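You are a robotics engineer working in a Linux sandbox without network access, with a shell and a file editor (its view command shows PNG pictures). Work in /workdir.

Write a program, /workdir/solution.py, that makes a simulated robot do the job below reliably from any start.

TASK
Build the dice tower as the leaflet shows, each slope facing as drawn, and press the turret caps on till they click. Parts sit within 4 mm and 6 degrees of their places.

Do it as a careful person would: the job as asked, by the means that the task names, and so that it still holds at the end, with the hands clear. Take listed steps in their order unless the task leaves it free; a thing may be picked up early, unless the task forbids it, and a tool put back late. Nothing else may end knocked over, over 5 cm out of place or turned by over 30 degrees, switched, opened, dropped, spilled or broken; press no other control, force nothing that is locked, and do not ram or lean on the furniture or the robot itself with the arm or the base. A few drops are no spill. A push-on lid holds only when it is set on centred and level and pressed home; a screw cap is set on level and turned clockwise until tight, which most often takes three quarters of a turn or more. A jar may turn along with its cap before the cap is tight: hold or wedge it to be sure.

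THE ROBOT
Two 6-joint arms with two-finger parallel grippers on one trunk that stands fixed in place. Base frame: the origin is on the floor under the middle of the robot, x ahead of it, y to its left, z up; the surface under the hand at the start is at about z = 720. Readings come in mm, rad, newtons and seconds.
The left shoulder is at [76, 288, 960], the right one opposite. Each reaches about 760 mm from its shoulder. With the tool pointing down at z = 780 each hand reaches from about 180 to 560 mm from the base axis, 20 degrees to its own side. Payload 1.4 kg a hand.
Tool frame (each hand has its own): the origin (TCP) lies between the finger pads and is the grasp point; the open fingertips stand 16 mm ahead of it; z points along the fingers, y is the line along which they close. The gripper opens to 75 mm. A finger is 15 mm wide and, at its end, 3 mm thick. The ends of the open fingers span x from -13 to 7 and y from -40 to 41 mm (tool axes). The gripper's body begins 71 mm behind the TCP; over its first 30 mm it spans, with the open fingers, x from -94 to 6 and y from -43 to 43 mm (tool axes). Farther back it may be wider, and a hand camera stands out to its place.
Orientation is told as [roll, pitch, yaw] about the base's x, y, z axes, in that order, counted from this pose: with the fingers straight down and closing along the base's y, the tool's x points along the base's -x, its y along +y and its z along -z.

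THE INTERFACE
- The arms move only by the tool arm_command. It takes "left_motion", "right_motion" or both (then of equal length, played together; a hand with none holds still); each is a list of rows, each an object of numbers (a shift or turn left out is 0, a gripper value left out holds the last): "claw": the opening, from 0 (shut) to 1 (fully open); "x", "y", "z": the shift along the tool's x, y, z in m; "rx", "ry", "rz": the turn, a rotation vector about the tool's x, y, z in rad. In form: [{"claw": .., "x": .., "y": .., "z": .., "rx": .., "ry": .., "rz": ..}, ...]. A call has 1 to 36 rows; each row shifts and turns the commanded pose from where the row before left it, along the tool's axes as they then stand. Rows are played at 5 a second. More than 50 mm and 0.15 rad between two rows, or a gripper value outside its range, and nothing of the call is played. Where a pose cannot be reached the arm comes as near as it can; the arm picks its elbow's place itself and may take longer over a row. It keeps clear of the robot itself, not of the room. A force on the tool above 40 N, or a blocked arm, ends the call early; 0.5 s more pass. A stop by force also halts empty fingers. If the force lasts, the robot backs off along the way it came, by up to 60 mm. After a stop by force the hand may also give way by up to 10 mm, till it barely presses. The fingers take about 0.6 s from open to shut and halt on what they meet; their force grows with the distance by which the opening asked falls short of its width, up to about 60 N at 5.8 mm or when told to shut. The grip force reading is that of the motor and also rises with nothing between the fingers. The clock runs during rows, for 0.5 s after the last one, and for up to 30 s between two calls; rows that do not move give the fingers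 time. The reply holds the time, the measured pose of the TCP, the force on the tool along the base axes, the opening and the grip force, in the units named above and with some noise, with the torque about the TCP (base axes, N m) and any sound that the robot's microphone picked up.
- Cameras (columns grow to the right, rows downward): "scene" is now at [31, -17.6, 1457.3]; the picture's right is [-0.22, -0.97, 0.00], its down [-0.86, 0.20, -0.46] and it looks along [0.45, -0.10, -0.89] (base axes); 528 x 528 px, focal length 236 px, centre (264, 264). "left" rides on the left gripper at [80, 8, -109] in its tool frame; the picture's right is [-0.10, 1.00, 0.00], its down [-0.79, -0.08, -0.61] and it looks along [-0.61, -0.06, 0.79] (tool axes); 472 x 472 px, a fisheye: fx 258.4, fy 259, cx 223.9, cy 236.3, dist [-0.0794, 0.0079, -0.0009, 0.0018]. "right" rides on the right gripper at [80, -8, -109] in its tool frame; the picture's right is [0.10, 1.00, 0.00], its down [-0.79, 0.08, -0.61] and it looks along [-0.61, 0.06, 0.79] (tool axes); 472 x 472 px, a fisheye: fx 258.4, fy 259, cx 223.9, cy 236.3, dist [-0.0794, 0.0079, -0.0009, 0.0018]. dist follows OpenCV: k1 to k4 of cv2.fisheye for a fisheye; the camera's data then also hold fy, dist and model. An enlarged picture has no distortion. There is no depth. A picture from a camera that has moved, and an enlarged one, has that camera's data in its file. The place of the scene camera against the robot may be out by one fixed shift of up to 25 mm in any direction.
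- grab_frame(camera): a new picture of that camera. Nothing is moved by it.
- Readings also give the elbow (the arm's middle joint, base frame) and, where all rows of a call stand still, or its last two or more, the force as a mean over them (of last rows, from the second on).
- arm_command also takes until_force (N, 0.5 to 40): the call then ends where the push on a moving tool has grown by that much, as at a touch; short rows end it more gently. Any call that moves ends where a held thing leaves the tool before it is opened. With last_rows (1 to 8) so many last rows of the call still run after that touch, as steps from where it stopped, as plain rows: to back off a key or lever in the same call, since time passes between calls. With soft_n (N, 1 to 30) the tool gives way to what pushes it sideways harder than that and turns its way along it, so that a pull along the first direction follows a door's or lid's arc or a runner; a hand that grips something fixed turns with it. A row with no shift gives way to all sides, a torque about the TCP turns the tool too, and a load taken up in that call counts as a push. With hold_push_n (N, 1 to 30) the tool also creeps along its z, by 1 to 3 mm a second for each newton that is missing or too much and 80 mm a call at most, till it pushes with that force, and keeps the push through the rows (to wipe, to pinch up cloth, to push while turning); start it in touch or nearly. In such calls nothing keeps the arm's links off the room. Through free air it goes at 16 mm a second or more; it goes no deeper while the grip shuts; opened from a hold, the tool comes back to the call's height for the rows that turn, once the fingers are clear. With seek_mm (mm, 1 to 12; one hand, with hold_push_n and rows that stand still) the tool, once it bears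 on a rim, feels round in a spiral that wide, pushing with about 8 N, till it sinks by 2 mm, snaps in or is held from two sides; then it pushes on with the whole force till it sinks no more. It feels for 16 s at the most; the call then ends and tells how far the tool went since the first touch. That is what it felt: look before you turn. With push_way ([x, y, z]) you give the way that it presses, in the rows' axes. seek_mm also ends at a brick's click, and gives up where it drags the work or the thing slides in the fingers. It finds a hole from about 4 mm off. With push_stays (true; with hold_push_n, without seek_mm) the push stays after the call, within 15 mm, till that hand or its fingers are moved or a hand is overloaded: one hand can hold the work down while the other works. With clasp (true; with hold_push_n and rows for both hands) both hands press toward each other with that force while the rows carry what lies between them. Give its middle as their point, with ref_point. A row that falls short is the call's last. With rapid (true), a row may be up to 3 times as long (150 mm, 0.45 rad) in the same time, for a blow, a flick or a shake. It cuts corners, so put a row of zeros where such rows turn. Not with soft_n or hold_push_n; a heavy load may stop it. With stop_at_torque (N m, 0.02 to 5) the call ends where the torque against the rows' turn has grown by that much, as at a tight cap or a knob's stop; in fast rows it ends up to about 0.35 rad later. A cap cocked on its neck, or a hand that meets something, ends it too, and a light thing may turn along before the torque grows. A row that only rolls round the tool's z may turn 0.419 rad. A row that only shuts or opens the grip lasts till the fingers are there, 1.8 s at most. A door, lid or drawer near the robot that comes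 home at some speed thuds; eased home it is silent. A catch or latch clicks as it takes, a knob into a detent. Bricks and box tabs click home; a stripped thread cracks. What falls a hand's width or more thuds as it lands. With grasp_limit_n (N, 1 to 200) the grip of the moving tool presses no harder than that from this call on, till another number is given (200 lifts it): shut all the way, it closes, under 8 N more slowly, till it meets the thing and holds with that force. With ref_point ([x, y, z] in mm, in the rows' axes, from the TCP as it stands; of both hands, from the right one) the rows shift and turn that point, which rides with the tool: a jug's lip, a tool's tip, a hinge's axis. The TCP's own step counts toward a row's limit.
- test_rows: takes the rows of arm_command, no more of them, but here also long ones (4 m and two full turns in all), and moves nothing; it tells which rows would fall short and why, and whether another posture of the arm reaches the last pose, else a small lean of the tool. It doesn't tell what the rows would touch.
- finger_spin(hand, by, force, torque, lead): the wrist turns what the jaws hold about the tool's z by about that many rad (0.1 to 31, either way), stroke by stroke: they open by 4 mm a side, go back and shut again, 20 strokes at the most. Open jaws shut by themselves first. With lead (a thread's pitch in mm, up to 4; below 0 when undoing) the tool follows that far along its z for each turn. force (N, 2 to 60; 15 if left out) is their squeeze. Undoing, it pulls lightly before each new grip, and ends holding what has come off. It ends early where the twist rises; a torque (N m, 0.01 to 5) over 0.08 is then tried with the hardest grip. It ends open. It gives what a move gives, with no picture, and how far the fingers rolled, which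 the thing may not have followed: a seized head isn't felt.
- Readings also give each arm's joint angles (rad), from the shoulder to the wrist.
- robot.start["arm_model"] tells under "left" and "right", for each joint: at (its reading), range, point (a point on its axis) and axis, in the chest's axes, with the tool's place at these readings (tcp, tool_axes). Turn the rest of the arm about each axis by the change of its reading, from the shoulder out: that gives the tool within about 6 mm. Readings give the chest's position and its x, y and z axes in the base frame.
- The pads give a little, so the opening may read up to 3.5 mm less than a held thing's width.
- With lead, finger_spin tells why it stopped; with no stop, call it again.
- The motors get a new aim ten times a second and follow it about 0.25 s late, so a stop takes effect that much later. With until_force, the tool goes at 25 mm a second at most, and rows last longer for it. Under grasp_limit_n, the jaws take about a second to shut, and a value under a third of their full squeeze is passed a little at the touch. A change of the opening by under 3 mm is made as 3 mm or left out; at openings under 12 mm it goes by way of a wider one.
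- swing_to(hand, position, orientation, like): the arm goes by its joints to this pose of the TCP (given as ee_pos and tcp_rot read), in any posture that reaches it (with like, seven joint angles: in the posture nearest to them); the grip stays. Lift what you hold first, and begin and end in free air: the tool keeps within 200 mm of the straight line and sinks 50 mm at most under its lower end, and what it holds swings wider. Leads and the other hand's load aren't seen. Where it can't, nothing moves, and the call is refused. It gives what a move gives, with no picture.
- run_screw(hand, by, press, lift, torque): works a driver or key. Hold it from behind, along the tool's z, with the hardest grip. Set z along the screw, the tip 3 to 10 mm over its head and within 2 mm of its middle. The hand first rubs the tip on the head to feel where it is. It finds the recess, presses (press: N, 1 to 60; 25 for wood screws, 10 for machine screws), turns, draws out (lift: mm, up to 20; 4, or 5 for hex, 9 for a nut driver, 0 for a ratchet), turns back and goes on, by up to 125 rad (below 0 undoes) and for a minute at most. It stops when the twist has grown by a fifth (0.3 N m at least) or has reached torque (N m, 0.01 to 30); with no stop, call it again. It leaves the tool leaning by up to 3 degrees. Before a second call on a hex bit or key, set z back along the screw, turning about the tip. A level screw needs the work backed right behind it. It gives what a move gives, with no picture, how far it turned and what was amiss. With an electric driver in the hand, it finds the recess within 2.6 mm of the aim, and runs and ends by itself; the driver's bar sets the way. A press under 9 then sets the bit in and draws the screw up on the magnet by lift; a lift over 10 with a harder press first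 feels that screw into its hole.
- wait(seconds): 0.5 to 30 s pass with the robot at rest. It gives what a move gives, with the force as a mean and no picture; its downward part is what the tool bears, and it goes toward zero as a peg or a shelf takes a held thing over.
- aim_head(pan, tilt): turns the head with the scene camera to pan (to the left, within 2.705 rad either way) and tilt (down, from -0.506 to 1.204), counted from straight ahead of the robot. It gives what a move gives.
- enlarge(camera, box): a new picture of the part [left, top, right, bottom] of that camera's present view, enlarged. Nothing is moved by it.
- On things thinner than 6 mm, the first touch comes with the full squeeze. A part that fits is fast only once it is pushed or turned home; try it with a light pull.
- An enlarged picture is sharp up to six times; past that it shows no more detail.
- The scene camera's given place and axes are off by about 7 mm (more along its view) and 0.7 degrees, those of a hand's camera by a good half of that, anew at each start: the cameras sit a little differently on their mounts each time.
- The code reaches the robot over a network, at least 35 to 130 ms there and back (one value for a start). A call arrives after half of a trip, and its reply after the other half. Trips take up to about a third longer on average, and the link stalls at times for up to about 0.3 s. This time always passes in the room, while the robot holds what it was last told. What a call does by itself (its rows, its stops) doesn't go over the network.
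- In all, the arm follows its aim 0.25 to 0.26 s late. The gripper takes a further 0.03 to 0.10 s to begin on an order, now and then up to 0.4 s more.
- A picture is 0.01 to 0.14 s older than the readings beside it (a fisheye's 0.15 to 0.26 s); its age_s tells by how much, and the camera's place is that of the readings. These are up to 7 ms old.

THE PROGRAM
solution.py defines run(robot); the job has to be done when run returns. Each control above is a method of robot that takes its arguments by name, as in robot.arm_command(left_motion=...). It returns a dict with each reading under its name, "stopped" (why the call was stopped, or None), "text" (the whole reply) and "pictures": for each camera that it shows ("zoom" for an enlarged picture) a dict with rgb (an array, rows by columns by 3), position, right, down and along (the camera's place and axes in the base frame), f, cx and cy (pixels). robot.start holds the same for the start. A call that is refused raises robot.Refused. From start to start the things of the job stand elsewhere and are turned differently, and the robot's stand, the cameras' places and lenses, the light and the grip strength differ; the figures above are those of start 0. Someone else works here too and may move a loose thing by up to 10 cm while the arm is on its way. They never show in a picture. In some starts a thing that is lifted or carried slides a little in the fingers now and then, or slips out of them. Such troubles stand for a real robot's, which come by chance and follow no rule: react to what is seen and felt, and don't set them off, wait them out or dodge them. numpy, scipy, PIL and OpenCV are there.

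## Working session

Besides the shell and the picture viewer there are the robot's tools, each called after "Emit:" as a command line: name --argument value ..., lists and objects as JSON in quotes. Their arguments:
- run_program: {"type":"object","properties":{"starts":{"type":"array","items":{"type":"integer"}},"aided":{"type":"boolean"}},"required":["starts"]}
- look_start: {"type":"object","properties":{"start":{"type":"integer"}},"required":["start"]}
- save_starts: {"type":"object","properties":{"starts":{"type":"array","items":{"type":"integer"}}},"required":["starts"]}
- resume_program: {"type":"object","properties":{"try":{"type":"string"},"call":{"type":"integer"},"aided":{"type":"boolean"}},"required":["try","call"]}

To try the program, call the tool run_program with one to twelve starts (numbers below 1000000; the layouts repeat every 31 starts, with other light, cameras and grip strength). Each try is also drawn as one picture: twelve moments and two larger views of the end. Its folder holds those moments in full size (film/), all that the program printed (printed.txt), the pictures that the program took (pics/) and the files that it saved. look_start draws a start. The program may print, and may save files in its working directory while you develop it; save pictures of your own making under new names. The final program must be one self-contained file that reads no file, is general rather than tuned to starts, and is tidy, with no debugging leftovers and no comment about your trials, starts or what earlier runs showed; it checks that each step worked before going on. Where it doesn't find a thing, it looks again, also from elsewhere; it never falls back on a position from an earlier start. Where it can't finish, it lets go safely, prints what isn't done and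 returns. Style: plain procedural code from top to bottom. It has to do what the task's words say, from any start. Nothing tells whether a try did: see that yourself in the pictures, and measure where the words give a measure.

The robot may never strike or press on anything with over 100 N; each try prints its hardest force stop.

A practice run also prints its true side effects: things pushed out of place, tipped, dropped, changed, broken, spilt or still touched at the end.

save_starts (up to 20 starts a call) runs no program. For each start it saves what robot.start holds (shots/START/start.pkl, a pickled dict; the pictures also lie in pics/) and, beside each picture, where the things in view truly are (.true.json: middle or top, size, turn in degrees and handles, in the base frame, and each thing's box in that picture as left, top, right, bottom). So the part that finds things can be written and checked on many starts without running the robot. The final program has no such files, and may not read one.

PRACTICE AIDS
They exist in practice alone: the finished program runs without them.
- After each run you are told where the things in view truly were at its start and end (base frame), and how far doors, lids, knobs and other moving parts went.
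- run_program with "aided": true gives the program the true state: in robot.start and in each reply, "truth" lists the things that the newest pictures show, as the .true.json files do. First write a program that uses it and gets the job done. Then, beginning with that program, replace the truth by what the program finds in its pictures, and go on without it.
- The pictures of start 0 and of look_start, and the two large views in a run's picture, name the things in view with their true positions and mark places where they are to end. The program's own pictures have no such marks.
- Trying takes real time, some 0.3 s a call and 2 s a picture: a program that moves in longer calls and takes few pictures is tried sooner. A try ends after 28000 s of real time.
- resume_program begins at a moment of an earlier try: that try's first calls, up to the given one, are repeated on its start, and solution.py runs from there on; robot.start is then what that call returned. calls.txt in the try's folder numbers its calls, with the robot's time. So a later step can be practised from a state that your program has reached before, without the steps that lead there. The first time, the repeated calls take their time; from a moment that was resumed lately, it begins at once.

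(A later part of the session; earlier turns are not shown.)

```bash
cd /workdir; cat src/4_arm.py src/5_room.py src/6_look.py
```

```text
# ---------------------------------------------------------------- the arms

AXES = (Z, Y, Y, Y, X, Z)
LINKS = (shift(20), shift(0, 0, 264), shift(-60, 0, 245), shift(0, 0, 74), shift(), shift(44, 0, 166.3))
LOWEST = np.array([-1.7, -0.9, 0.42, -1.5, -1.5, -2.02])
HIGHEST = np.array([1.7, 2.0, 2.7, 1.5, 1.5, 2.02])
STIFFNESS = np.array([80e3, 80e3, 80e3, 11e3, 11e3, 11e3])
# How far a joint trails its aim when it turns back and when it turns on, and how widely it lands.
TRAIL = np.array([(-5.5, -22, -21, -16, -13, -10), (5.5, 21, 15, 13.5, 13, 10)]) / 1000
SCATTER = np.array([1.7, 3.3, 4.5, 3.7, 2.0, 2.3]) / 1000
# By what share of a row the joints of the wrist lag behind the others.
LAG = np.array([0, 0, 0, 0.6, 0.65, 0.65])
DOWN = np.diag([-1.0, 1.0, -1.0, 1.0])
OPEN = 75.0
NEWTONS_PER_MM3 = 1.1e-5


def new_arm(name, side):
    """offsets: true joint angles less those read; mount: the camera in the tool's frame; grip: the held part in it."""
    return Record(name=name, side=side, root=shift(60, 300 * side, 960), offsets=np.zeros(6), trail=TRAIL.copy(),
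                  mount=None, reading=None, aim=None, gap=OPEN, held=None, grip=None)


def other(arm):
    return next(item for item in world.arms if item is not arm)


def arm_frames(arm, joints):
    """The frame at each joint and, last, that of the tool."""
    frames = [np.broadcast_to(arm.root, joints.shape[:-1] + (4, 4))]
    for k, (axis, onward) in enumerate(zip(AXES, LINKS)):
        frames.append(frames[-1] @ turn(axis, joints[..., k]) @ onward)
    return frames


def tool_pose(arm, joints):
    return arm_frames(arm, joints)[-1]


def joints_now(arm):
    return arm.reading + arm.offsets


def hand_pose(arm):
    return tool_pose(arm, joints_now(arm))


def joints_for(arm, pose):
    """The joint angles for poses of the tool; nan where a pose is too far away."""
    wrist = moved(pose, -LINKS[5][:3, 3]) - arm.root[:3, 3]
    bearing = np.arctan2(wrist[..., 1], wrist[..., 0])
    local = turn(Z, -bearing) @ pose
    lean, pitch = -np.arcsin(local[..., 1, 2].clip(-1, 1)), np.arctan2(local[..., 0, 2], local[..., 2, 2]) % (2 * np.pi)
    rest = turn(X, -lean) @ turn(Y, -pitch) @ local
    x = np.hypot(wrist[..., 0], wrist[..., 1]) - LINKS[0][0, 3] - LINKS[3][2, 3] * np.sin(pitch)
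    z = wrist[..., 2] - LINKS[3][2, 3] * np.cos(pitch)
    upper, fore = LINKS[1][2, 3], length(LINKS[2][:3, 3])
    cosine = (x ** 2 + z ** 2 - upper ** 2 - fore ** 2) / (2 * upper * fore)
    bend = np.arccos(np.where(np.abs(cosine) <= 1, cosine, np.nan))
    shoulder = np.arctan2(x, z) - np.arctan2(fore * np.sin(bend), upper + fore * np.cos(bend))
    elbow = bend - np.arctan2(LINKS[2][0, 3], LINKS[2][2, 3])
    return np.stack([bearing, shoulder, elbow, pitch - shoulder - elbow, lean, np.arctan2(rest[..., 1, 0], rest[..., 0, 0])], -1)


def leeway(arm, joints):
    """How far the joints are from the nearest end of their ranges; below zero where they are out of range."""
    reading = joints - arm.offsets
    return np.nan_to_num(np.minimum(reading - LOWEST, HIGHEST - reading).min(-1), nan=-1.0)


def jacobian(arm, joints, point):
    """How a point that rides with the tool, given in the tool's frame, shifts and turns with each joint."""
    *frames, tool = arm_frames(arm, joints)
    axes = np.stack([frame[..., :3, axis] for frame, axis in zip(frames, AXES)], -2)
    levers = moved(tool, point)[..., None, :] - np.stack([frame[..., :3, 3] for frame in frames], -2)
    return np.swapaxes(np.concatenate([np.cross(axes, levers), axes], -1), -1, -2)


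def strain(arm, joints, force, point):
    """How far the joints have to be aimed beyond where they are, to push with a force at a point of the tool."""
    return force @ jacobian(arm, joints, point)[..., :3, :] / STIFFNESS


def load_strain(arm, joints):
    if arm.held is None:
        return np.zeros_like(joints)
    shape = KINDS[arm.held.kind].model
    return strain(arm, joints, NEWTONS_PER_MM3 * shape.volume * UP, moved(arm.grip, shape.balance))


def read_pose(reply, arm):
    roll, pitch, yaw = reply[arm.name + "_tcp_rot"]
    return shift(*reply[arm.name + "_ee_pos"]) @ turn(Z, yaw) @ turn(Y, pitch) @ turn(X, roll) @ DOWN


def note(reply):
    """Takes over the readings of a reply."""
    for arm in world.arms:
        arm.reading, arm.gap = joints_for(arm, read_pose(reply, arm)), reply[arm.name + "_finger_gap"]
        if arm.held is not None:
            arm.held.pose = hand_pose(arm) @ arm.grip
    return reply


def aim_afresh(arm):
    """Aims the arm at where it is, so that its aim is known."""
    aim = arm.reading + arm.trail.mean(0) + load_strain(arm, joints_now(arm))
    pose = tool_pose(arm, aim)
    angles = Rotation.from_matrix((pose @ DOWN)[:3, :3]).as_euler("xyz")
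    try:
        note(world.robot.swing_to(hand=arm.name, position=pose[:3, 3].tolist(), orientation=angles.tolist()))
        arm.aim = aim
    except world.robot.Refused:
        arm.aim = arm.reading


def send(arm, aims, gap=None):
    """Plays joint aims as rows. Raises Trouble if the robot stops or falls short on the way."""
    rows, pose = [], tool_pose(arm, arm.aim)
    for aim in aims:
        step = to_step(inverse(pose) @ tool_pose(arm, aim))
        count = int(max(length(step[:3]) / 45, length(step[3:]) / 0.135)) + 1
        for after in tool_pose(arm, np.linspace(arm.aim, aim, count + 1)[1:]):
            step = to_step(inverse(pose) @ after) / (1000, 1000, 1000, 1, 1, 1)
            rows.append(dict(zip(("x", "y", "z", "rx", "ry", "rz"), step.tolist())))
            pose = after
        arm.aim = aim
    if gap is not None:
        rows[0]["claw"] = float(np.clip(gap / OPEN, 0, 1))
    for first in range(0, len(rows), 36):
        reply = note(world.robot.arm_command(**{arm.name + "_motion": rows[first:first + 36]}))
        if reply["stopped"] or "out of reach" in reply["text"]:
            aim_afresh(arm)
            raise Trouble(f"the {arm.name} arm was stopped: {reply['stopped'] or 'out of reach'}")
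    return reply


def follow(arm, path, gap=None, beyond=0.0, free=True):
    """Goes through joint angles, one a row. Each joint is aimed ahead by what it trails, and slackened at the end.

    beyond is a further strain, for pushing. A move through free air also teaches how far the joints trail.
    """
    points = np.vstack([joints_now(arm), path])
    if leeway(arm, points[1:]).min() < min(leeway(arm, points[0]), 0) - 0.015:
        raise Trouble(f"the {arm.name} arm cannot reach so far")
    ways = np.sign(np.diff(points, axis=0)) * (np.ptp(points, axis=0) > 0.001)
    aims = points[1:] - arm.offsets + load_strain(arm, points[1:]) + arm.trail.mean(0) + beyond
    ahead = aims + ways * (arm.trail[1] - arm.trail[0]) / 2
    ahead[:-1] += LAG * np.diff(ahead, axis=0)
    reply = send(arm, np.clip([*ahead, *[ahead[-1]] * 3, aims[-1]], LOWEST - 0.025, HIGHEST + 0.025), gap)
    if free:
        miss = points[-1] - joints_now(arm)
        if np.abs(miss).max() > 0.12:
            aim_afresh(arm)
            raise Trouble(f"something holds the {arm.name} arm back")
        arm.trail += 0.35 * np.clip(miss, -0.012, 0.012) * (ways[-1] == np.array([[-1], [1]]))
    return reply


def eased(count):
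    """Shares of a way, in so many rows, that start and end slowly."""
    return (1 - np.cos(np.pi * np.arange(1, count + 1) / count)) / 2


def swing(arm, start, goal):
    """The rows of a straight way in the joints."""
    poses = tool_pose(arm, np.linspace(start, goal, 9))
    steps = np.array([to_step(step) for step in inverse(poses[:-1]) @ poses[1:]])
    count = int(max(length(steps[:, :3]).sum() / 28, length(steps[:, 3:]).sum() / 0.09)) + 2
    return start + eased(count)[:, None] * (goal - start)


def line(arm, goal, pace):
    """The rows of a straight way of the tool to a pose, with about so many mm in each."""
    start = hand_pose(arm)
    step = to_step(inverse(start) @ goal)
    count = int(max(length(step[:3]) / pace, length(step[3:]) / 0.08)) + 1
    return joints_for(arm, np.array([start @ from_step(step * share) for share in eased(count)]))


def glide(arm, goal, pace=14.0, **options):
    return follow(arm, line(arm, goal, pace), **options)


def set_fingers(arm, gap):
    send(arm, [arm.aim] * 4, gap)


JOINT_SETS = [np.flatnonzero(used) for used in product((0, 1), repeat=6)][1:]


def line_up(arm, goal, point, weights, within):
    """Nudges the tool to a pose till the weighted error of a point of it is within bounds; tells that error.

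    A joint that is moved lands a little off and the others stay put, so each nudge moves as few as will do.
    """
    for attempt in range(12):
        pose, joints = hand_pose(arm), joints_now(arm)
        error = weights @ np.r_[moved(goal, point) - moved(pose, point), to_step(goal @ inverse(pose))[3:]]
        if length(error) < within * (1 + attempt / 12):
            break
        effect, options = weights @ jacobian(arm, joints, point), []
        for used in JOINT_SETS:
            change = np.zeros(6)
            change[used] = np.linalg.lstsq(effect[:, used], error, rcond=None)[0]
            spread = effect[:, used] * (SCATTER[used] + 0.03 * np.abs(change[used]))
            if leeway(arm, joints + change) > min(leeway(arm, joints), 0) - 0.01:
                options.append((length(error - effect @ change) ** 2 + 0.6 * (spread ** 2).sum(), joints + change))
        if not options:
            break
        follow(arm, [min(options, key=lambda item: item[0])[1]])
    return length(error)


# ---------------------------------------------------------------- keeping clear

MARGIN = 28.0
LEVERS = np.array([500, 500, 420, 300, 240, 140])
FINGER = KINDS["finger_b"].model
FINGER_POINTS = np.vstack([FINGER.edges[::2], FINGER.spots[:90], FINGER.corners])
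HAND_BALLS = np.array([(x, y, -86, 17) for x in np.linspace(-83, -7, 6) for y in np.linspace(-33, 33, 5)]
                      + [(-44, 0, z, 37) for z in range(-125, -200, -24)]
                      + [(x, 0, -137, 17) for x in (0, 22, 44, 66)] + [(92, y, -125, 20) for y in (-9, 9)], float)
HAND_OUTLINE = np.array([(x, 0, z, 1.0) for x, z in ((5.6, 16), (-5.3, 16), (-16.6, 4), (-72, -52), (-96, -71), (106, -111))])


def finger_things(pose, gap):
    return [new_thing(kind, pose @ shift(0, side * gap / 2)) for kind, side in (("finger_a", -1), ("finger_b", 1))]


def arm_things(arm, joints=None):
    frames = arm_frames(arm, joints_now(arm) if joints is None else joints)
    return finger_things(frames[6], arm.gap) + [new_thing("hand", frames[6])] + [
        new_thing("limb", frames[k] @ shift(0, 0, -250)) for k in (2, 3)]


def obstacles(arm):
    return [thing for thing in world.things if thing is not arm.held] + arm_things(other(arm))


def hand_balls(gap):
    """Balls that stand for the hand, as rows of place and radius in the tool's frame."""
    finger = np.c_[FINGER_POINTS + (0, gap / 2, 0), np.zeros(len(FINGER_POINTS))]
    return np.vstack([finger, finger * (1, -1, 1, 1), HAND_BALLS])


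def distances(points, things, limit):
    """How far the points are from the nearest of the things, up to a limit."""
    least = np.full(points.shape[:-1], float(limit))
    for thing in things:
        shape, berth = KINDS[thing.kind].model, KINDS[thing.kind].berth
        middle = moved(thing.pose, shape.middle)
        near = np.einsum("...i,...i->...", points - middle, points - middle) < (shape.radius + berth + limit) ** 2
        if near.any():
            least[near] = np.minimum(least[near], box_distances(points[near], thing.pose, shape.boxes) - berth)
    return least


def clearance(arm, joints, gap, things, carried=None, floor=True):
    """For each row of joint angles, how far the arm and what it carries stay from the things and the table."""
    frames, balls = arm_frames(arm, joints), hand_balls(gap)
    if carried is not None:
        shape = KINDS[carried.kind].model
        outside = moved(arm.grip, np.vstack([shape.spots[:120], shape.edges[::len(shape.edges) // 100 + 1]]))
        balls = np.vstack([balls, np.c_[outside, np.zeros(len(outside))]])
    forearm = np.array([(0, 0, z, 48.0) for z in range(-250, 51, 50)])
    points = np.concatenate([moved(frames[6], balls[:, :3]), moved(frames[3], forearm[:, :3])], -2)
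    radii = np.r_[balls[:, 3], forearm[:, 3]]
    room = points[..., 2] - ground(points, 6) + (1.5 if floor else 50)
    for some, limit in ((radii == 0, MARGIN + 5), (radii > 0, 110)):
        room[:, some] = np.minimum(room[:, some], distances(points[:, some], things, limit))
    return (room - radii).min(-1)


def span(a, b):
    return length((a - b) * LEVERS)


def route(arm, goal):
    """Joint angles to go through, so that the arm comes to the goal by a short way with room to spare."""
    start, things = joints_now(arm), obstacles(arm)
    at_ends = clearance(arm, np.array([start, goal]), arm.gap, things, arm.held) - 2

    def free(a, b):
        steps = np.linspace(a, b, int(span(a, b) / 18) + 2)
        wanted = np.minimum(np.minimum(at_ends[0] + 0.1 * span(steps, start), at_ends[1] + 0.1 * span(steps, goal)), MARGIN)
        return all((clearance(arm, steps[k::4], arm.gap, things, arm.held) >= wanted[k::4]).all()
                   for k in (2, 0, 1, 3) if k < len(steps))

    if free(start, goal):
        return [goal]
    trees, ways = [[(0.0, [start])], [(0.0, [goal])]], []
    for attempt in range(600):
        if len(ways) * attempt > 200:
            break
        share = np.clip(world.dice.uniform(-0.3, 1.3), 0, 1)
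        via = start + share * (goal - start) + (world.dice.normal(size=6) * 30 - (0, 45, 20, 0, 0, 0)) * (1.5 + attempt / 40) / LEVERS
        via = np.clip(via, LOWEST + arm.offsets + 0.03, HIGHEST + arm.offsets - 0.03)
        if clearance(arm, via[None], arm.gap, things, arm.held)[0] < min(MARGIN, at_ends.min() + 5):
            continue
        reached = []
        for tree in trees:
            ranked = sorted(tree, key=lambda node: 0.6 * node[0] + span(node[1][-1], via))[:3]
            for cost, path in ranked:
                if free(path[-1], via):
                    tree.append((cost + span(path[-1], via) + 60, path + [via]))
                    reached.append(tree[-1])
                    break
        if len(reached) == 2:
            ways.append((reached[0][0] + reached[1][0], reached[0][1][1:-1] + reached[1][1][::-1]))
    if not ways:
        raise Trouble(f"no free way for the {arm.name} arm")
    return min(ways, key=lambda way: way[0])[1]


def travel(arm, goal):
    if leeway(arm, goal) < -0.015:
        raise Trouble(f"the {arm.name} arm cannot reach so far")
    stops = [joints_now(arm), *route(arm, goal)]
    follow(arm, np.vstack([swing(arm, a, b) for a, b in zip(stops, stops[1:])]))


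def park(arm):
    """Takes the arm out to its own side, where it hides nothing from the head."""
    rest = np.array([0.9 * arm.side, 0.3, 1.4, 1.3, 0, 0])
    if span(joints_now(arm), rest) > 60:
        travel(arm, rest)


def viewpoints(arm, point, near, far, things, room):
    """Joint angles that bring the point before the hand's camera with room around the arm, and the camera's places."""
    count, dice = 1200, world.dice
    toward = np.arctan2(*(point - arm.root[:3, 3])[1::-1])
    sight = turn(Z, toward + dice.uniform(-1.3, 1.3, count)) @ turn(Y, dice.uniform(-1.35, -0.1, count)) @ DOWN
    eyes = point - dice.uniform(near, far, (count, 1)) * sight[:, :3, 2]
    poses = sight @ turn(Z, dice.uniform(-0.8, 0.8, count)) @ turn(Y, 0.25)
    poses[:, :3, 3] = eyes - poses[:, :3, :3] @ arm.mount[:3, 3]
    joints = joints_for(arm, poses)
    i = np.flatnonzero(leeway(arm, joints) > 0.12)[:220]
    i = i[clearance(arm, joints[i], arm.gap, things) > min(room, MARGIN)]
    i = i[(distances(moved(poses[i], HAND_BALLS[:, :3]), things, room + 40) - HAND_BALLS[:, 3]).min(-1) > room]
    return joints[i], eyes[i]


def share_in_sight(eyes, points, things):
    """For each eye, the share of the points that none of the things hide."""
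    pairs = np.repeat(eyes, len(points), 0), np.tile(points, (len(eyes), 1))
    clear = np.ones(len(pairs[0]), bool)
    for thing in things:
        clear[clear] = ~hidden(KINDS[thing.kind].model.solids, *(moved(inverse(thing.pose), ends[clear]) for ends in pairs))
    return clear.reshape(len(eyes), len(points)).mean(1)


# ---------------------------------------------------------------- taking pictures

def enlarged(camera, pose, points, radius):
    """An enlarged picture of what lies within a radius of some points, from a camera at this pose."""
    lens, local = world.lenses[camera], moved(inverse(pose), np.atleast_2d(points))
    angles = np.arctan2(length(local[:, :2]), local[:, 2])
    spread = angles * np.polyval([*lens["dist"][::-1], 1], angles ** 2) if "dist" in lens else np.tan(angles)
    places = (lens["cx"], lens["cy"]) + lens["f"] * spread[:, None] * unit(local[:, :2])
    margins, size = lens["f"] * radius / length(local)[:, None], len(lens["rgb"])
    low, high = (places - margins).min(0), (places + margins).max(0)
    half = int(np.clip((high - low).max() / 2, size / 12, size / 3))
    left, top = np.clip((low + high) / 2, half, size - half).astype(int) - half
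    box = [int(left), int(top), int(left) + 2 * half, int(top) + 2 * half]
    return world.robot.enlarge(camera=camera, box=box)["pictures"]["zoom"]


def hand_view(arm, points, radius, mm=0.0, degrees=0.0):
    pose = hand_pose(arm) @ arm.mount
    return as_view(enlarged(arm.name, pose, points, radius), hinge(pose, np.atleast_2d(points).mean(0), mm, degrees))


def head_view(point, radius, mm=0.0, degrees=0.0):
    return as_view(enlarged("scene", world.head, point, radius), hinge(world.head, point, mm, degrees))


def overview():
    """The whole table in one picture, put together from six enlarged ones."""
    places = [np.array([x, y, TABLE + 20]) for x in (330, 640) for y in (400, 0, -400)]
    tiles = [enlarged("scene", world.head, place, 0.31 * length(place - world.head[:3, 3])) for place in places]
    corners = np.array([(-tile["cx"], -tile["cy"]) for tile in tiles])
    first = corners.min(0)
    width, height = (corners.max(0) - first + len(tiles[0]["rgb"])).astype(int)
    rgb = np.zeros((height, width, 3), np.uint8)
    for tile, corner in zip(tiles, corners):
        scale = tiles[0]["f"] / tile["f"]
        place = np.c_[np.eye(2) * scale, (corner + 0.5) * scale - 0.5 - first]
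        cv2.warpAffine(tile["rgb"], place, (int(width), int(height)), rgb, cv2.INTER_CUBIC, cv2.BORDER_TRANSPARENT)
    return as_view(dict(rgb=rgb, f=tiles[0]["f"], cx=-first[0], cy=-first[1]), [link(world.head)])


# ---------------------------------------------------------------- calibration

def find_mount(arm):
    """Finds where the camera sits on the hand, from its picture of the open fingers."""
    pose = hand_pose(arm)
    picture = enlarged(arm.name, pose @ arm.mount, moved(pose, (0, 0, -15)), 75)
    view = as_view(picture, [link(arm.mount, (3, 3, 7), 0.3)])
    fingers = as_screens(finger_things(np.eye(4), arm.gap))
    search([view], fingers, view.chain[0], count=6000)
    fit([view], fingers, reaches=(3, 3, 2, 2))
    arm.mount = chained(view.chain)


def sight_base(arm, base, doubt):
    """The joint readings and the base's pose before the hand's camera, or None if it doesn't show well."""
    middle = moved(base.pose, (50, 0, 30))
    view = hand_view(arm, middle, 170)
    screens = as_screens([thing for thing in world.things if thing is not base] + finger_things(hand_pose(arm), arm.gap))
    part = body(KINDS["base"].model, hinge(base.pose, middle, 5 * doubt, doubt))
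    search([view], [part], part.chain[0], screens, 9000)
    fit([view], [part], screens, (5, 4, 3, 3, 2, 2))
    return (arm, arm.reading, inverse(chained(view.chain)) @ chained(part.chain)) if part.agree > 0.55 else None


def calibrate(sightings, base, mounts):
    """Finds the joint offsets, camera mounts and place of the base that explain the sightings best."""
    first, about = base.pose, shift(50, 0, 30)
    doubts = np.r_[np.tile([*[0.025] * 6, 0.7, 0.7, 1.2, 0.007, 0.007, 0.007], 2), 25, 25, 0.03]

    def misfit(scaled):
        values = scaled * doubts
        for arm, mount, own in zip(world.arms, mounts, values[:24].reshape(2, 12)):
            arm.offsets, arm.mount = own[:6], mount @ from_step(own[6:])
        base.pose = shift(*first[:2, 3] + values[24:26], TABLE) @ turn(Z, heading(first) + values[26])
        errors = [to_step(inverse(base.pose @ about) @ tool_pose(arm, reading + arm.offsets) @ arm.mount @ seen @ about)
                  for arm, reading, seen in sightings]
        return np.r_[(np.array(errors) / (0.7, 0.7, 0.7, 0.003, 0.003, 0.003)).ravel(), scaled]

    return misfit(least_squares(misfit, np.zeros(len(doubts)), loss="soft_l1", f_scale=2.0).x)


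def calibrate_arms(base):
    """Looks at the base from several postures of each arm, and learns from that where the hands truly are."""
    for arm in world.arms:
        find_mount(arm)
    mounts, sightings = [arm.mount for arm in world.arms], []
    for arm in world.arms:
        postures, _ = viewpoints(arm, moved(base.pose, (50, 0, 30)), 280, 420, obstacles(arm), 45)
        apart, seen = span(postures, joints_now(arm)).max() - span(postures, joints_now(arm)), 0
        for _ in range(10):
            posture = postures[apart.argmax()]
            apart = span(postures, posture) if not seen else np.minimum(apart, span(postures, posture))
            travel(arm, posture)
            sighting = sight_base(arm, base, 3 if not seen else 1.5)
            if sighting:
                sightings.append(sighting)
                calibrate(sightings, base, mounts)
                seen += 1
            if seen == 6:
                break
        park(arm)
        if seen < 3:
            raise Trouble(f"the {arm.name} hand's camera does not find the base")


def calibrate_head(view, base, rack, base_as_seen):
    """Shifts the head's camera so that it sees the base where the hands have found it."""
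    correction = shift(*base.pose[:2, 3], 0) @ turn(Z, heading(base.pose) - heading(base_as_seen)) @ shift(
        *-base_as_seen[:2, 3], TABLE - base_as_seen[2, 3])
    view.chain, rough = hinge(correction @ world.head, base.pose[:3, 3], 5, 0.8), correction @ rack.pose
    bodies = [body(KINDS["base"].model, [link(base.pose)]),
              body(KINDS["full_rack"].model, [link(shift(*rough[:2, 3], TABLE) @ turn(Z, heading(rough)), (8, 8, 0), (0, 0, 1.5))])]
    search([view], bodies[:1], view.chain[0])
    search([view], bodies[1:], bodies[1].chain[0])
    fit([view], bodies)
    world.head, rack.pose = chained(view.chain), chained(bodies[1].chain)
    view.chain = [link(world.head)]
```

```bash
cd /workdir; cat src/7_plan.py src/8_track.py
```

```text
# ---------------------------------------------------------------- planning grasps

PAD = 8.0
ACROSS = {X: turn(Z, np.pi / 2), Y: np.eye(4), Z: turn(X, np.pi / 2)}


def hold(point, width, cost, across=ACROSS[Y], pad=PAD, tilts=range(0, 360, 10)):
    """A point of a part that may lie between the pads, pad ahead of the TCP, with the tool tilted by these degrees."""
    poses = shift(*point) @ across @ turn(Y, np.radians(tilts))[:, None] @ spins(2) @ shift(0, 0, -pad)
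    return [Record(pose=pose, width=width, cost=cost) for pose in poses.reshape(-1, 4, 4)]


SLOPE_HOLDS = ([hold((x, 0, 26), 58, abs(x) / 60) for x in (-20, -10, 0, 10, 20)]
               + [hold((0, y, 28), 66, 3, ACROSS[X]) for y in (-23.5, 23.5)])
PANEL_HOLDS = [hold((x, 0, z), 4, abs(x) / 50 + (z - 118) / 20) for x in (-20, 0, 20) for z in (118, 123, 127)]
HOLDS = dict(
    base=[hold((0, 0, 123), 53, 1)] + [hold((x, y, 20), 10, abs(x - 75) / 40) for x in (80, 110, 150) for y in (-57, 57)],
    ramp=SLOPE_HOLDS, chute=SLOPE_HOLDS, wall=PANEL_HOLDS, window=PANEL_HOLDS, gate=PANEL_HOLDS,
    post=[hold((0, 0, z), 18, (z - 120) / 40) for z in (120, 130, 138)],
    crown=[hold((0, 52, z), 12, (z - 19) / 6) for z in (20, 22)],
    cap=([hold((0, 0, z), 22, (z - 8.5) / 6, pad=10.5, tilts=range(35, 330, 5)) for z in (8.5, 10.5)]
         + [hold((0, 0, 15.2), 30.5, 5, ACROSS[Z], 11, np.arange(0, 30, 2.5))]
         + [hold((0, 0, 8), 24, 7, turn(X, askew), 10.5, range(40, 330, 10)) for askew in (-0.27, 0.27)]),
    fence=[hold((x, 0, 24), 6, abs(x) / 50) for x in (-20, 0, 20)])
STANDING = ("base", "ramp", "chute", "crown", "cap")


def grasps_of(kind):
    """The grasps in which the hand keeps clear of the part: the tool's pose in the part's frame, a width and a cost."""
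    grasps = []
    for grasp in sum(HOLDS[kind], []):
        balls = hand_balls(grasp.width + 2)
        room = box_distances(moved(grasp.pose, balls[:, :3]), np.eye(4), KINDS[kind].model.boxes) - balls[:, 3]
        if kind == "cap" or room.min() > 0.5:
            grasps.append(grasp)
    return grasps


def place_at(pose, rise, aside=(0, 0), lean=1.25, cost=0.0, step=None):
    """Where a part may lie. It comes down from rise above it, which it may reach from aside; lean limits the tool."""
    return Record(pose=pose, rise=rise, aside=aside, lean=lean, cost=cost, step=step)


def seat_place(step, base_pose):
    rise = max(step.entries[0] + 25, KINDS[step.kind].rise)
    return place_at(base_pose @ step.seat, rise, base_pose[:2, :2] @ step.aside, step.lean, step=step)


def openings(width):
    """A narrow and a wide opening of the fingers for a thing of this width."""
    return min(max(width + 8, 13), OPEN), min(width + 20, OPEN)


def tool_poses(kind, place, grasps):
    """The tool's poses at a place, for each turn of the part that looks the same and each grasp."""
    return (place.pose @ spins(KINDS[kind].folds))[:, None] @ np.array([grasp.pose for grasp in grasps])


def grasp_costs(arm, kind, place, grasps):
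    """How awkward each of those poses is for the arm; infinite where it cannot take them."""
    tools = tool_poses(kind, place, grasps)
    lean, askew = np.arccos(-tools[..., 2, 2].clip(-1, 1)), np.abs(tools[..., 2, 1])
    lowest = (tools[..., 2, :] @ HAND_OUTLINE.T).min(-1) - askew * [grasp.width / 2 + 4 for grasp in grasps]
    fit_for = (lean < place.lean) & (askew < (0.3 if kind != "cap" else 0.1)) & (lowest > ground(place.pose[:3, 3]))
    costs, extra = np.full(lean.shape, np.inf), 0
    for above in (shift(), shift(*place.aside, place.rise)):
        joints = joints_for(arm, above @ tools[fit_for])
        spare = leeway(arm, joints)
        extra = extra + np.where(spare > 0.03, 3 * np.exp(-spare / 0.09) + 0.15 * np.nan_to_num(joints[:, 4]) ** 2, np.inf)
    costs[fit_for] = extra + (1.5 * (lean / place.lean) ** 2 + 6 * askew + [grasp.cost for grasp in grasps])[fit_for]
    return costs


def room_at(arm, kind, grasp, tool, rise, gap, things):
    """The least room that the open hand has in a grasp and on the way up from it."""
    heights = np.r_[0, 7, np.arange(15, rise, 15), rise]
    joints = joints_for(arm, np.array([shift(0, 0, height) @ tool for height in heights]))
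    itself = [new_thing(kind, tool @ inverse(grasp.pose))] if kind != "cap" else []
    if leeway(arm, joints).min() < 0 or clearance(arm, joints[:6], gap, itself).min() < 0.8:
        return -1.0
    return clearance(arm, joints, gap, things, floor=False).min()


def plan_hop(part, goals, stages):
    """The first hop of the easiest way to bring a part to one of the goals, perhaps by way of other places.

    Gives the arm, the grasp, the tool's pose at the start, the place to go to and the tool's pose there.
    """
    holder = next((arm for arm in world.arms if arm.held is part), None)
    grasps = world.grasps[part.kind] + ([Record(pose=inverse(holder.grip), width=holder.gap, cost=0.0)] if holder else [])
    places = [place_at(part.pose, part.rise), *goals, *stages]
    things = [thing for thing in world.things if thing is not part]
    costs = np.array([[grasp_costs(arm, part.kind, place, grasps) for arm in world.arms] for place in places], np.float32)
    checked = np.zeros(costs.shape, bool)
    costs[0] += np.array([[[4.0 * part.failures.count(arm.name)]] for arm in world.arms])
    if holder:
        costs[0], checked[0] = np.inf, True
        costs[0, world.arms.index(holder), 0, -1] = 0
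    easiest, tolls = costs.min(2), np.array([place.cost for place in places])
    for _ in range(1500):
        onward = [np.where([place in goals for place in places], tolls, np.inf)]
        carried = []
        for _ in range(4):
            carried.append((easiest + onward[-1][:, None, None]).min(0))
            onward.append((easiest + carried[-1]).min((1, 2)) + tolls + 4)
        hops = int(np.argmin([costs_left[0] for costs_left in onward]))
        if not np.isfinite(onward[hops][0]):
            break
        visits, here = [], 0
        for left in range(hops - 1, -1, -1):
            a, g = np.unravel_index((easiest[here] + carried[left]).argmin(), easiest[here].shape)
            there = (easiest[:, a, g] + onward[left]).argmin()
            visits += [(p, a, costs[p, a, :, g].argmin(), g) for p in (here, there)]
            here = there
        tools = [tool_poses(part.kind, places[p], [grasps[g]])[s, 0] for p, _, s, g in visits]
        doubtful = [(visit, tool) for visit, tool in zip(visits, tools) if not checked[visit]]
        if not doubtful:
            return world.arms[visits[0][1]], grasps[visits[0][3]], tools[0], places[visits[1][0]], tools[1]
        for (p, a, s, g), tool in doubtful:
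            room = room_at(world.arms[a], part.kind, grasps[g], tool, places[p].rise, grasps[g].width + 5, things)
            costs[p, a, s, g] += np.inf if room < 1.2 else 2.5 / (room - 0.7) + max(10 - room, 0) / 10 - 0.8
            checked[p, a, s, g], easiest[p, a, g] = True, costs[p, a, :, g].min()
    raise Trouble(f"no way to take the {part.kind}")


def footprint(kind, poses):
    shape = KINDS[kind].model
    return moved(poses, np.vstack([shape.edges[::len(shape.edges) // 60 + 1], shape.spots[:40]])) * (1, 1, 0)


def set_on_table(kind, poses):
    """Those of the poses at which a part rests level on the table or on a board, raised to that height."""
    rim = footprint(kind, poses)
    levels = np.array([ground(rim + (x, y, 0)) for x, y in product((-9, 9), (-9, 9))])
    poses = poses.copy()
    poses[:, 2, 3] += levels.max((0, 2))
    return poses[(np.ptp(levels, axis=(0, 2)) == 0) & (depth_inside(world.table, rim).min(1) > 25)]


def free_places(part, count, margin, rest=np.eye(4)):
    """Places where a part can rest, away from all else and from the building site."""
    dice, tries = world.dice, 1500
    poses = turn(Z, dice.uniform(-np.pi, np.pi, tries)) @ resting(part.kind, rest)
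    poses[:, :2, 3] += dice.uniform((220, -450), (600, 520), (tries, 2))
    poses = set_on_table(part.kind, poses)
    rim = footprint(part.kind, poses) + (TABLE + 14) * UP
    room = distances(rim, [thing for thing in world.things if thing is not part], 100).min(1)
    if part.kind != "base":
        room = np.minimum(room, distances(rim, [new_thing("base", world.site)], 160).min(1) - 50)
    return [place_at(pose, KINDS[part.kind].rise, cost=20 / spare) for pose, spare in zip(poses[room > margin][:count], room[room > margin])]


# ---------------------------------------------------------------- keeping track of the parts

def the_base():
    return all_of("base")[0]


def built_in():
    return [thing for thing in world.things if thing.seat is not None]


def loose_parts():
    return [thing for thing in world.things if thing.kind in HOLDS and thing.kind != "base" and thing.seat is None
            and all(thing is not arm.held for arm in world.arms)]


def set_pose(part, pose):
    part.pose = pose
    if part.kind == "base":
        for thing in built_in():
            thing.pose = pose @ thing.seat


def middle_of(part):
    return moved(part.pose, KINDS[part.kind].model.middle)


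def screens_besides(*parts):
    things = world.things + [thing for arm in world.arms for thing in arm_things(arm)]
    return as_screens([thing for thing in things if thing not in parts])


def gap_between(kind, a, b):
    """How far apart two poses of a part are in mm and degrees, counting turns that look the same as none."""
    middle = KINDS[kind].model.middle
    angle = min(length(to_step(inverse(a @ spin) @ b)[3:]) for spin in spins(KINDS[kind].folds))
    if KINDS[kind].folds > 4:
        angle = np.arccos(min(a[:3, 2] @ b[:3, 2], 1))
    return length(moved(a, middle) - moved(b, middle)), np.degrees(angle)


def find_again(view, part, mm, degrees, good=0.55, trust=0.035):
    """Looks for a part near where it was, first as lying level, then a little farther off; tells whether it is there."""
    screens, tries = screens_besides(part), [(part.pose, mm, degrees, good), (part.pose, np.multiply(3, mm), 3 * degrees, good)]
    level = levelled(part.kind, part.pose)
    if level is not None and not part.racked and all(arm.held is not part for arm in world.arms):
        tries.insert(0, (level, mm, (0.6, 0.6, degrees), good + 0.1))
    for *doubts, enough in tries:
        pose, quality = identify([view], part.kind, *doubts, screens, 0.25, 1 if part.racked else trust)
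        if quality > enough:
            set_pose(part, pose)
            return True
    return False


def search_table(view):
    """Looks for all parts that are not accounted for."""
    for kind in ("crown", "chute", "ramp", "cap", "post", "fence", "gate", "wall", "window"):
        upright, *others = KINDS[kind].rests
        for rests in ([upright, *others],) if kind == "cap" else ([upright], others):
            missing = sum(step.kind == kind for step in STEPS) - len(all_of(kind))
            if missing > 0:
                for part in find_parts(view, kind, missing, rests):
                    part.pose = settled(kind, part.pose)
                    world.things.append(part)
                    find_again(view, part, (3, 3, 0.5), 2)


def find_tower(view):
    """Looks over the whole table for the base with all that has been built on it."""
    base, parts = the_base(), built_in()
    pieces = [solid(moved(part.seat, piece.points), piece.paint) for part in parts for piece in KINDS[part.kind].model.solids]
    KINDS["tower"] = kind_of(model(base_pieces() + pieces, 4.0), "brown")
    known = world.things
    world.things = [thing for thing in known if thing.kind in ("rack", "leaflet")]
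    found = find_parts(view, "tower", 1, [np.eye(4)])
    world.things = known
    if not found:
        raise Trouble("the base is not to be seen")
    set_pose(base, found[0].pose)


def survey():
    """With the arms out of the way, checks where everything is and looks for what has gone astray."""
    for arm in world.arms:
        park(arm)
    view = overview()
    if all(arm.held is not the_base() for arm in world.arms) and not find_again(view, the_base(), (3, 3, 1), 1):
        find_tower(view)
    for part in loose_parts():
        edges = KINDS[part.kind].model.edges
        in_view = share_in_sight(world.head[None, :3, 3], moved(part.pose, edges[::len(edges) // 40 + 1]),
                                 [thing for thing in world.things if thing is not part and thing.kind not in UNSEEN])[0]
        before = part.pose
        if not find_again(view, part, (3, 3, 1.5), 2.5, 0.5) and in_view > 0.5:
            world.things.remove(part)
        elif np.all(np.less(gap_between(part.kind, before, part.pose), (7, 6))):
            part.pose = before
    search_table(view)


def look_around():
    """Looks for missing parts with the hands' cameras, where the head may not see them."""
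    for arm, (x, y) in product(world.arms, ((330, 0), (560, 0), (330, 330), (560, 330))):
        if len([thing for thing in world.things if thing.kind in HOLDS]) > len(STEPS):
            break
        park(other(arm))
        point = np.array([x, y * arm.side, TABLE])
        postures, eyes = viewpoints(arm, point, 300, 420, obstacles(arm), 50)
        if len(postures):
            travel(arm, postures[(unit(eyes - point)[:, 2] + world.dice.uniform(0, 0.3, len(eyes))).argmax()])
            search_table(hand_view(arm, point, 230))


def first_survey():
    """Finds the base and the rack, calibrates the arms and the cameras on them, and finds the loose parts."""
    for tilt in (1.0, 0.92, 1.08):
        world.robot.aim_head(pan=0.0, tilt=tilt)
        note(world.robot.wait(seconds=0.5))
        world.head = camera_pose(world.robot.grab_frame(camera="scene")["pictures"]["scene"])
        view = overview()
        map_table(view)
        found = [part for kind in ("base", "full_rack") for part in find_parts(view, kind, 1, [np.eye(4)], 12)]
        if len(found) == 2:
            break
    else:
        raise Trouble("the base and the rack are not to be seen")
    base, rack = found
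    base_as_seen, clutter = base.pose, new_thing("clutter", shift(0, 0, TABLE))
    world.things += [base, rack, clutter]
    calibrate_arms(base)
    world.things.remove(clutter)
    view = overview()
    calibrate_head(view, base, rack, base_as_seen)
    rack.kind = "rack"
    map_table(view)
    take_stock(view, rack)
    search_table(view)
```

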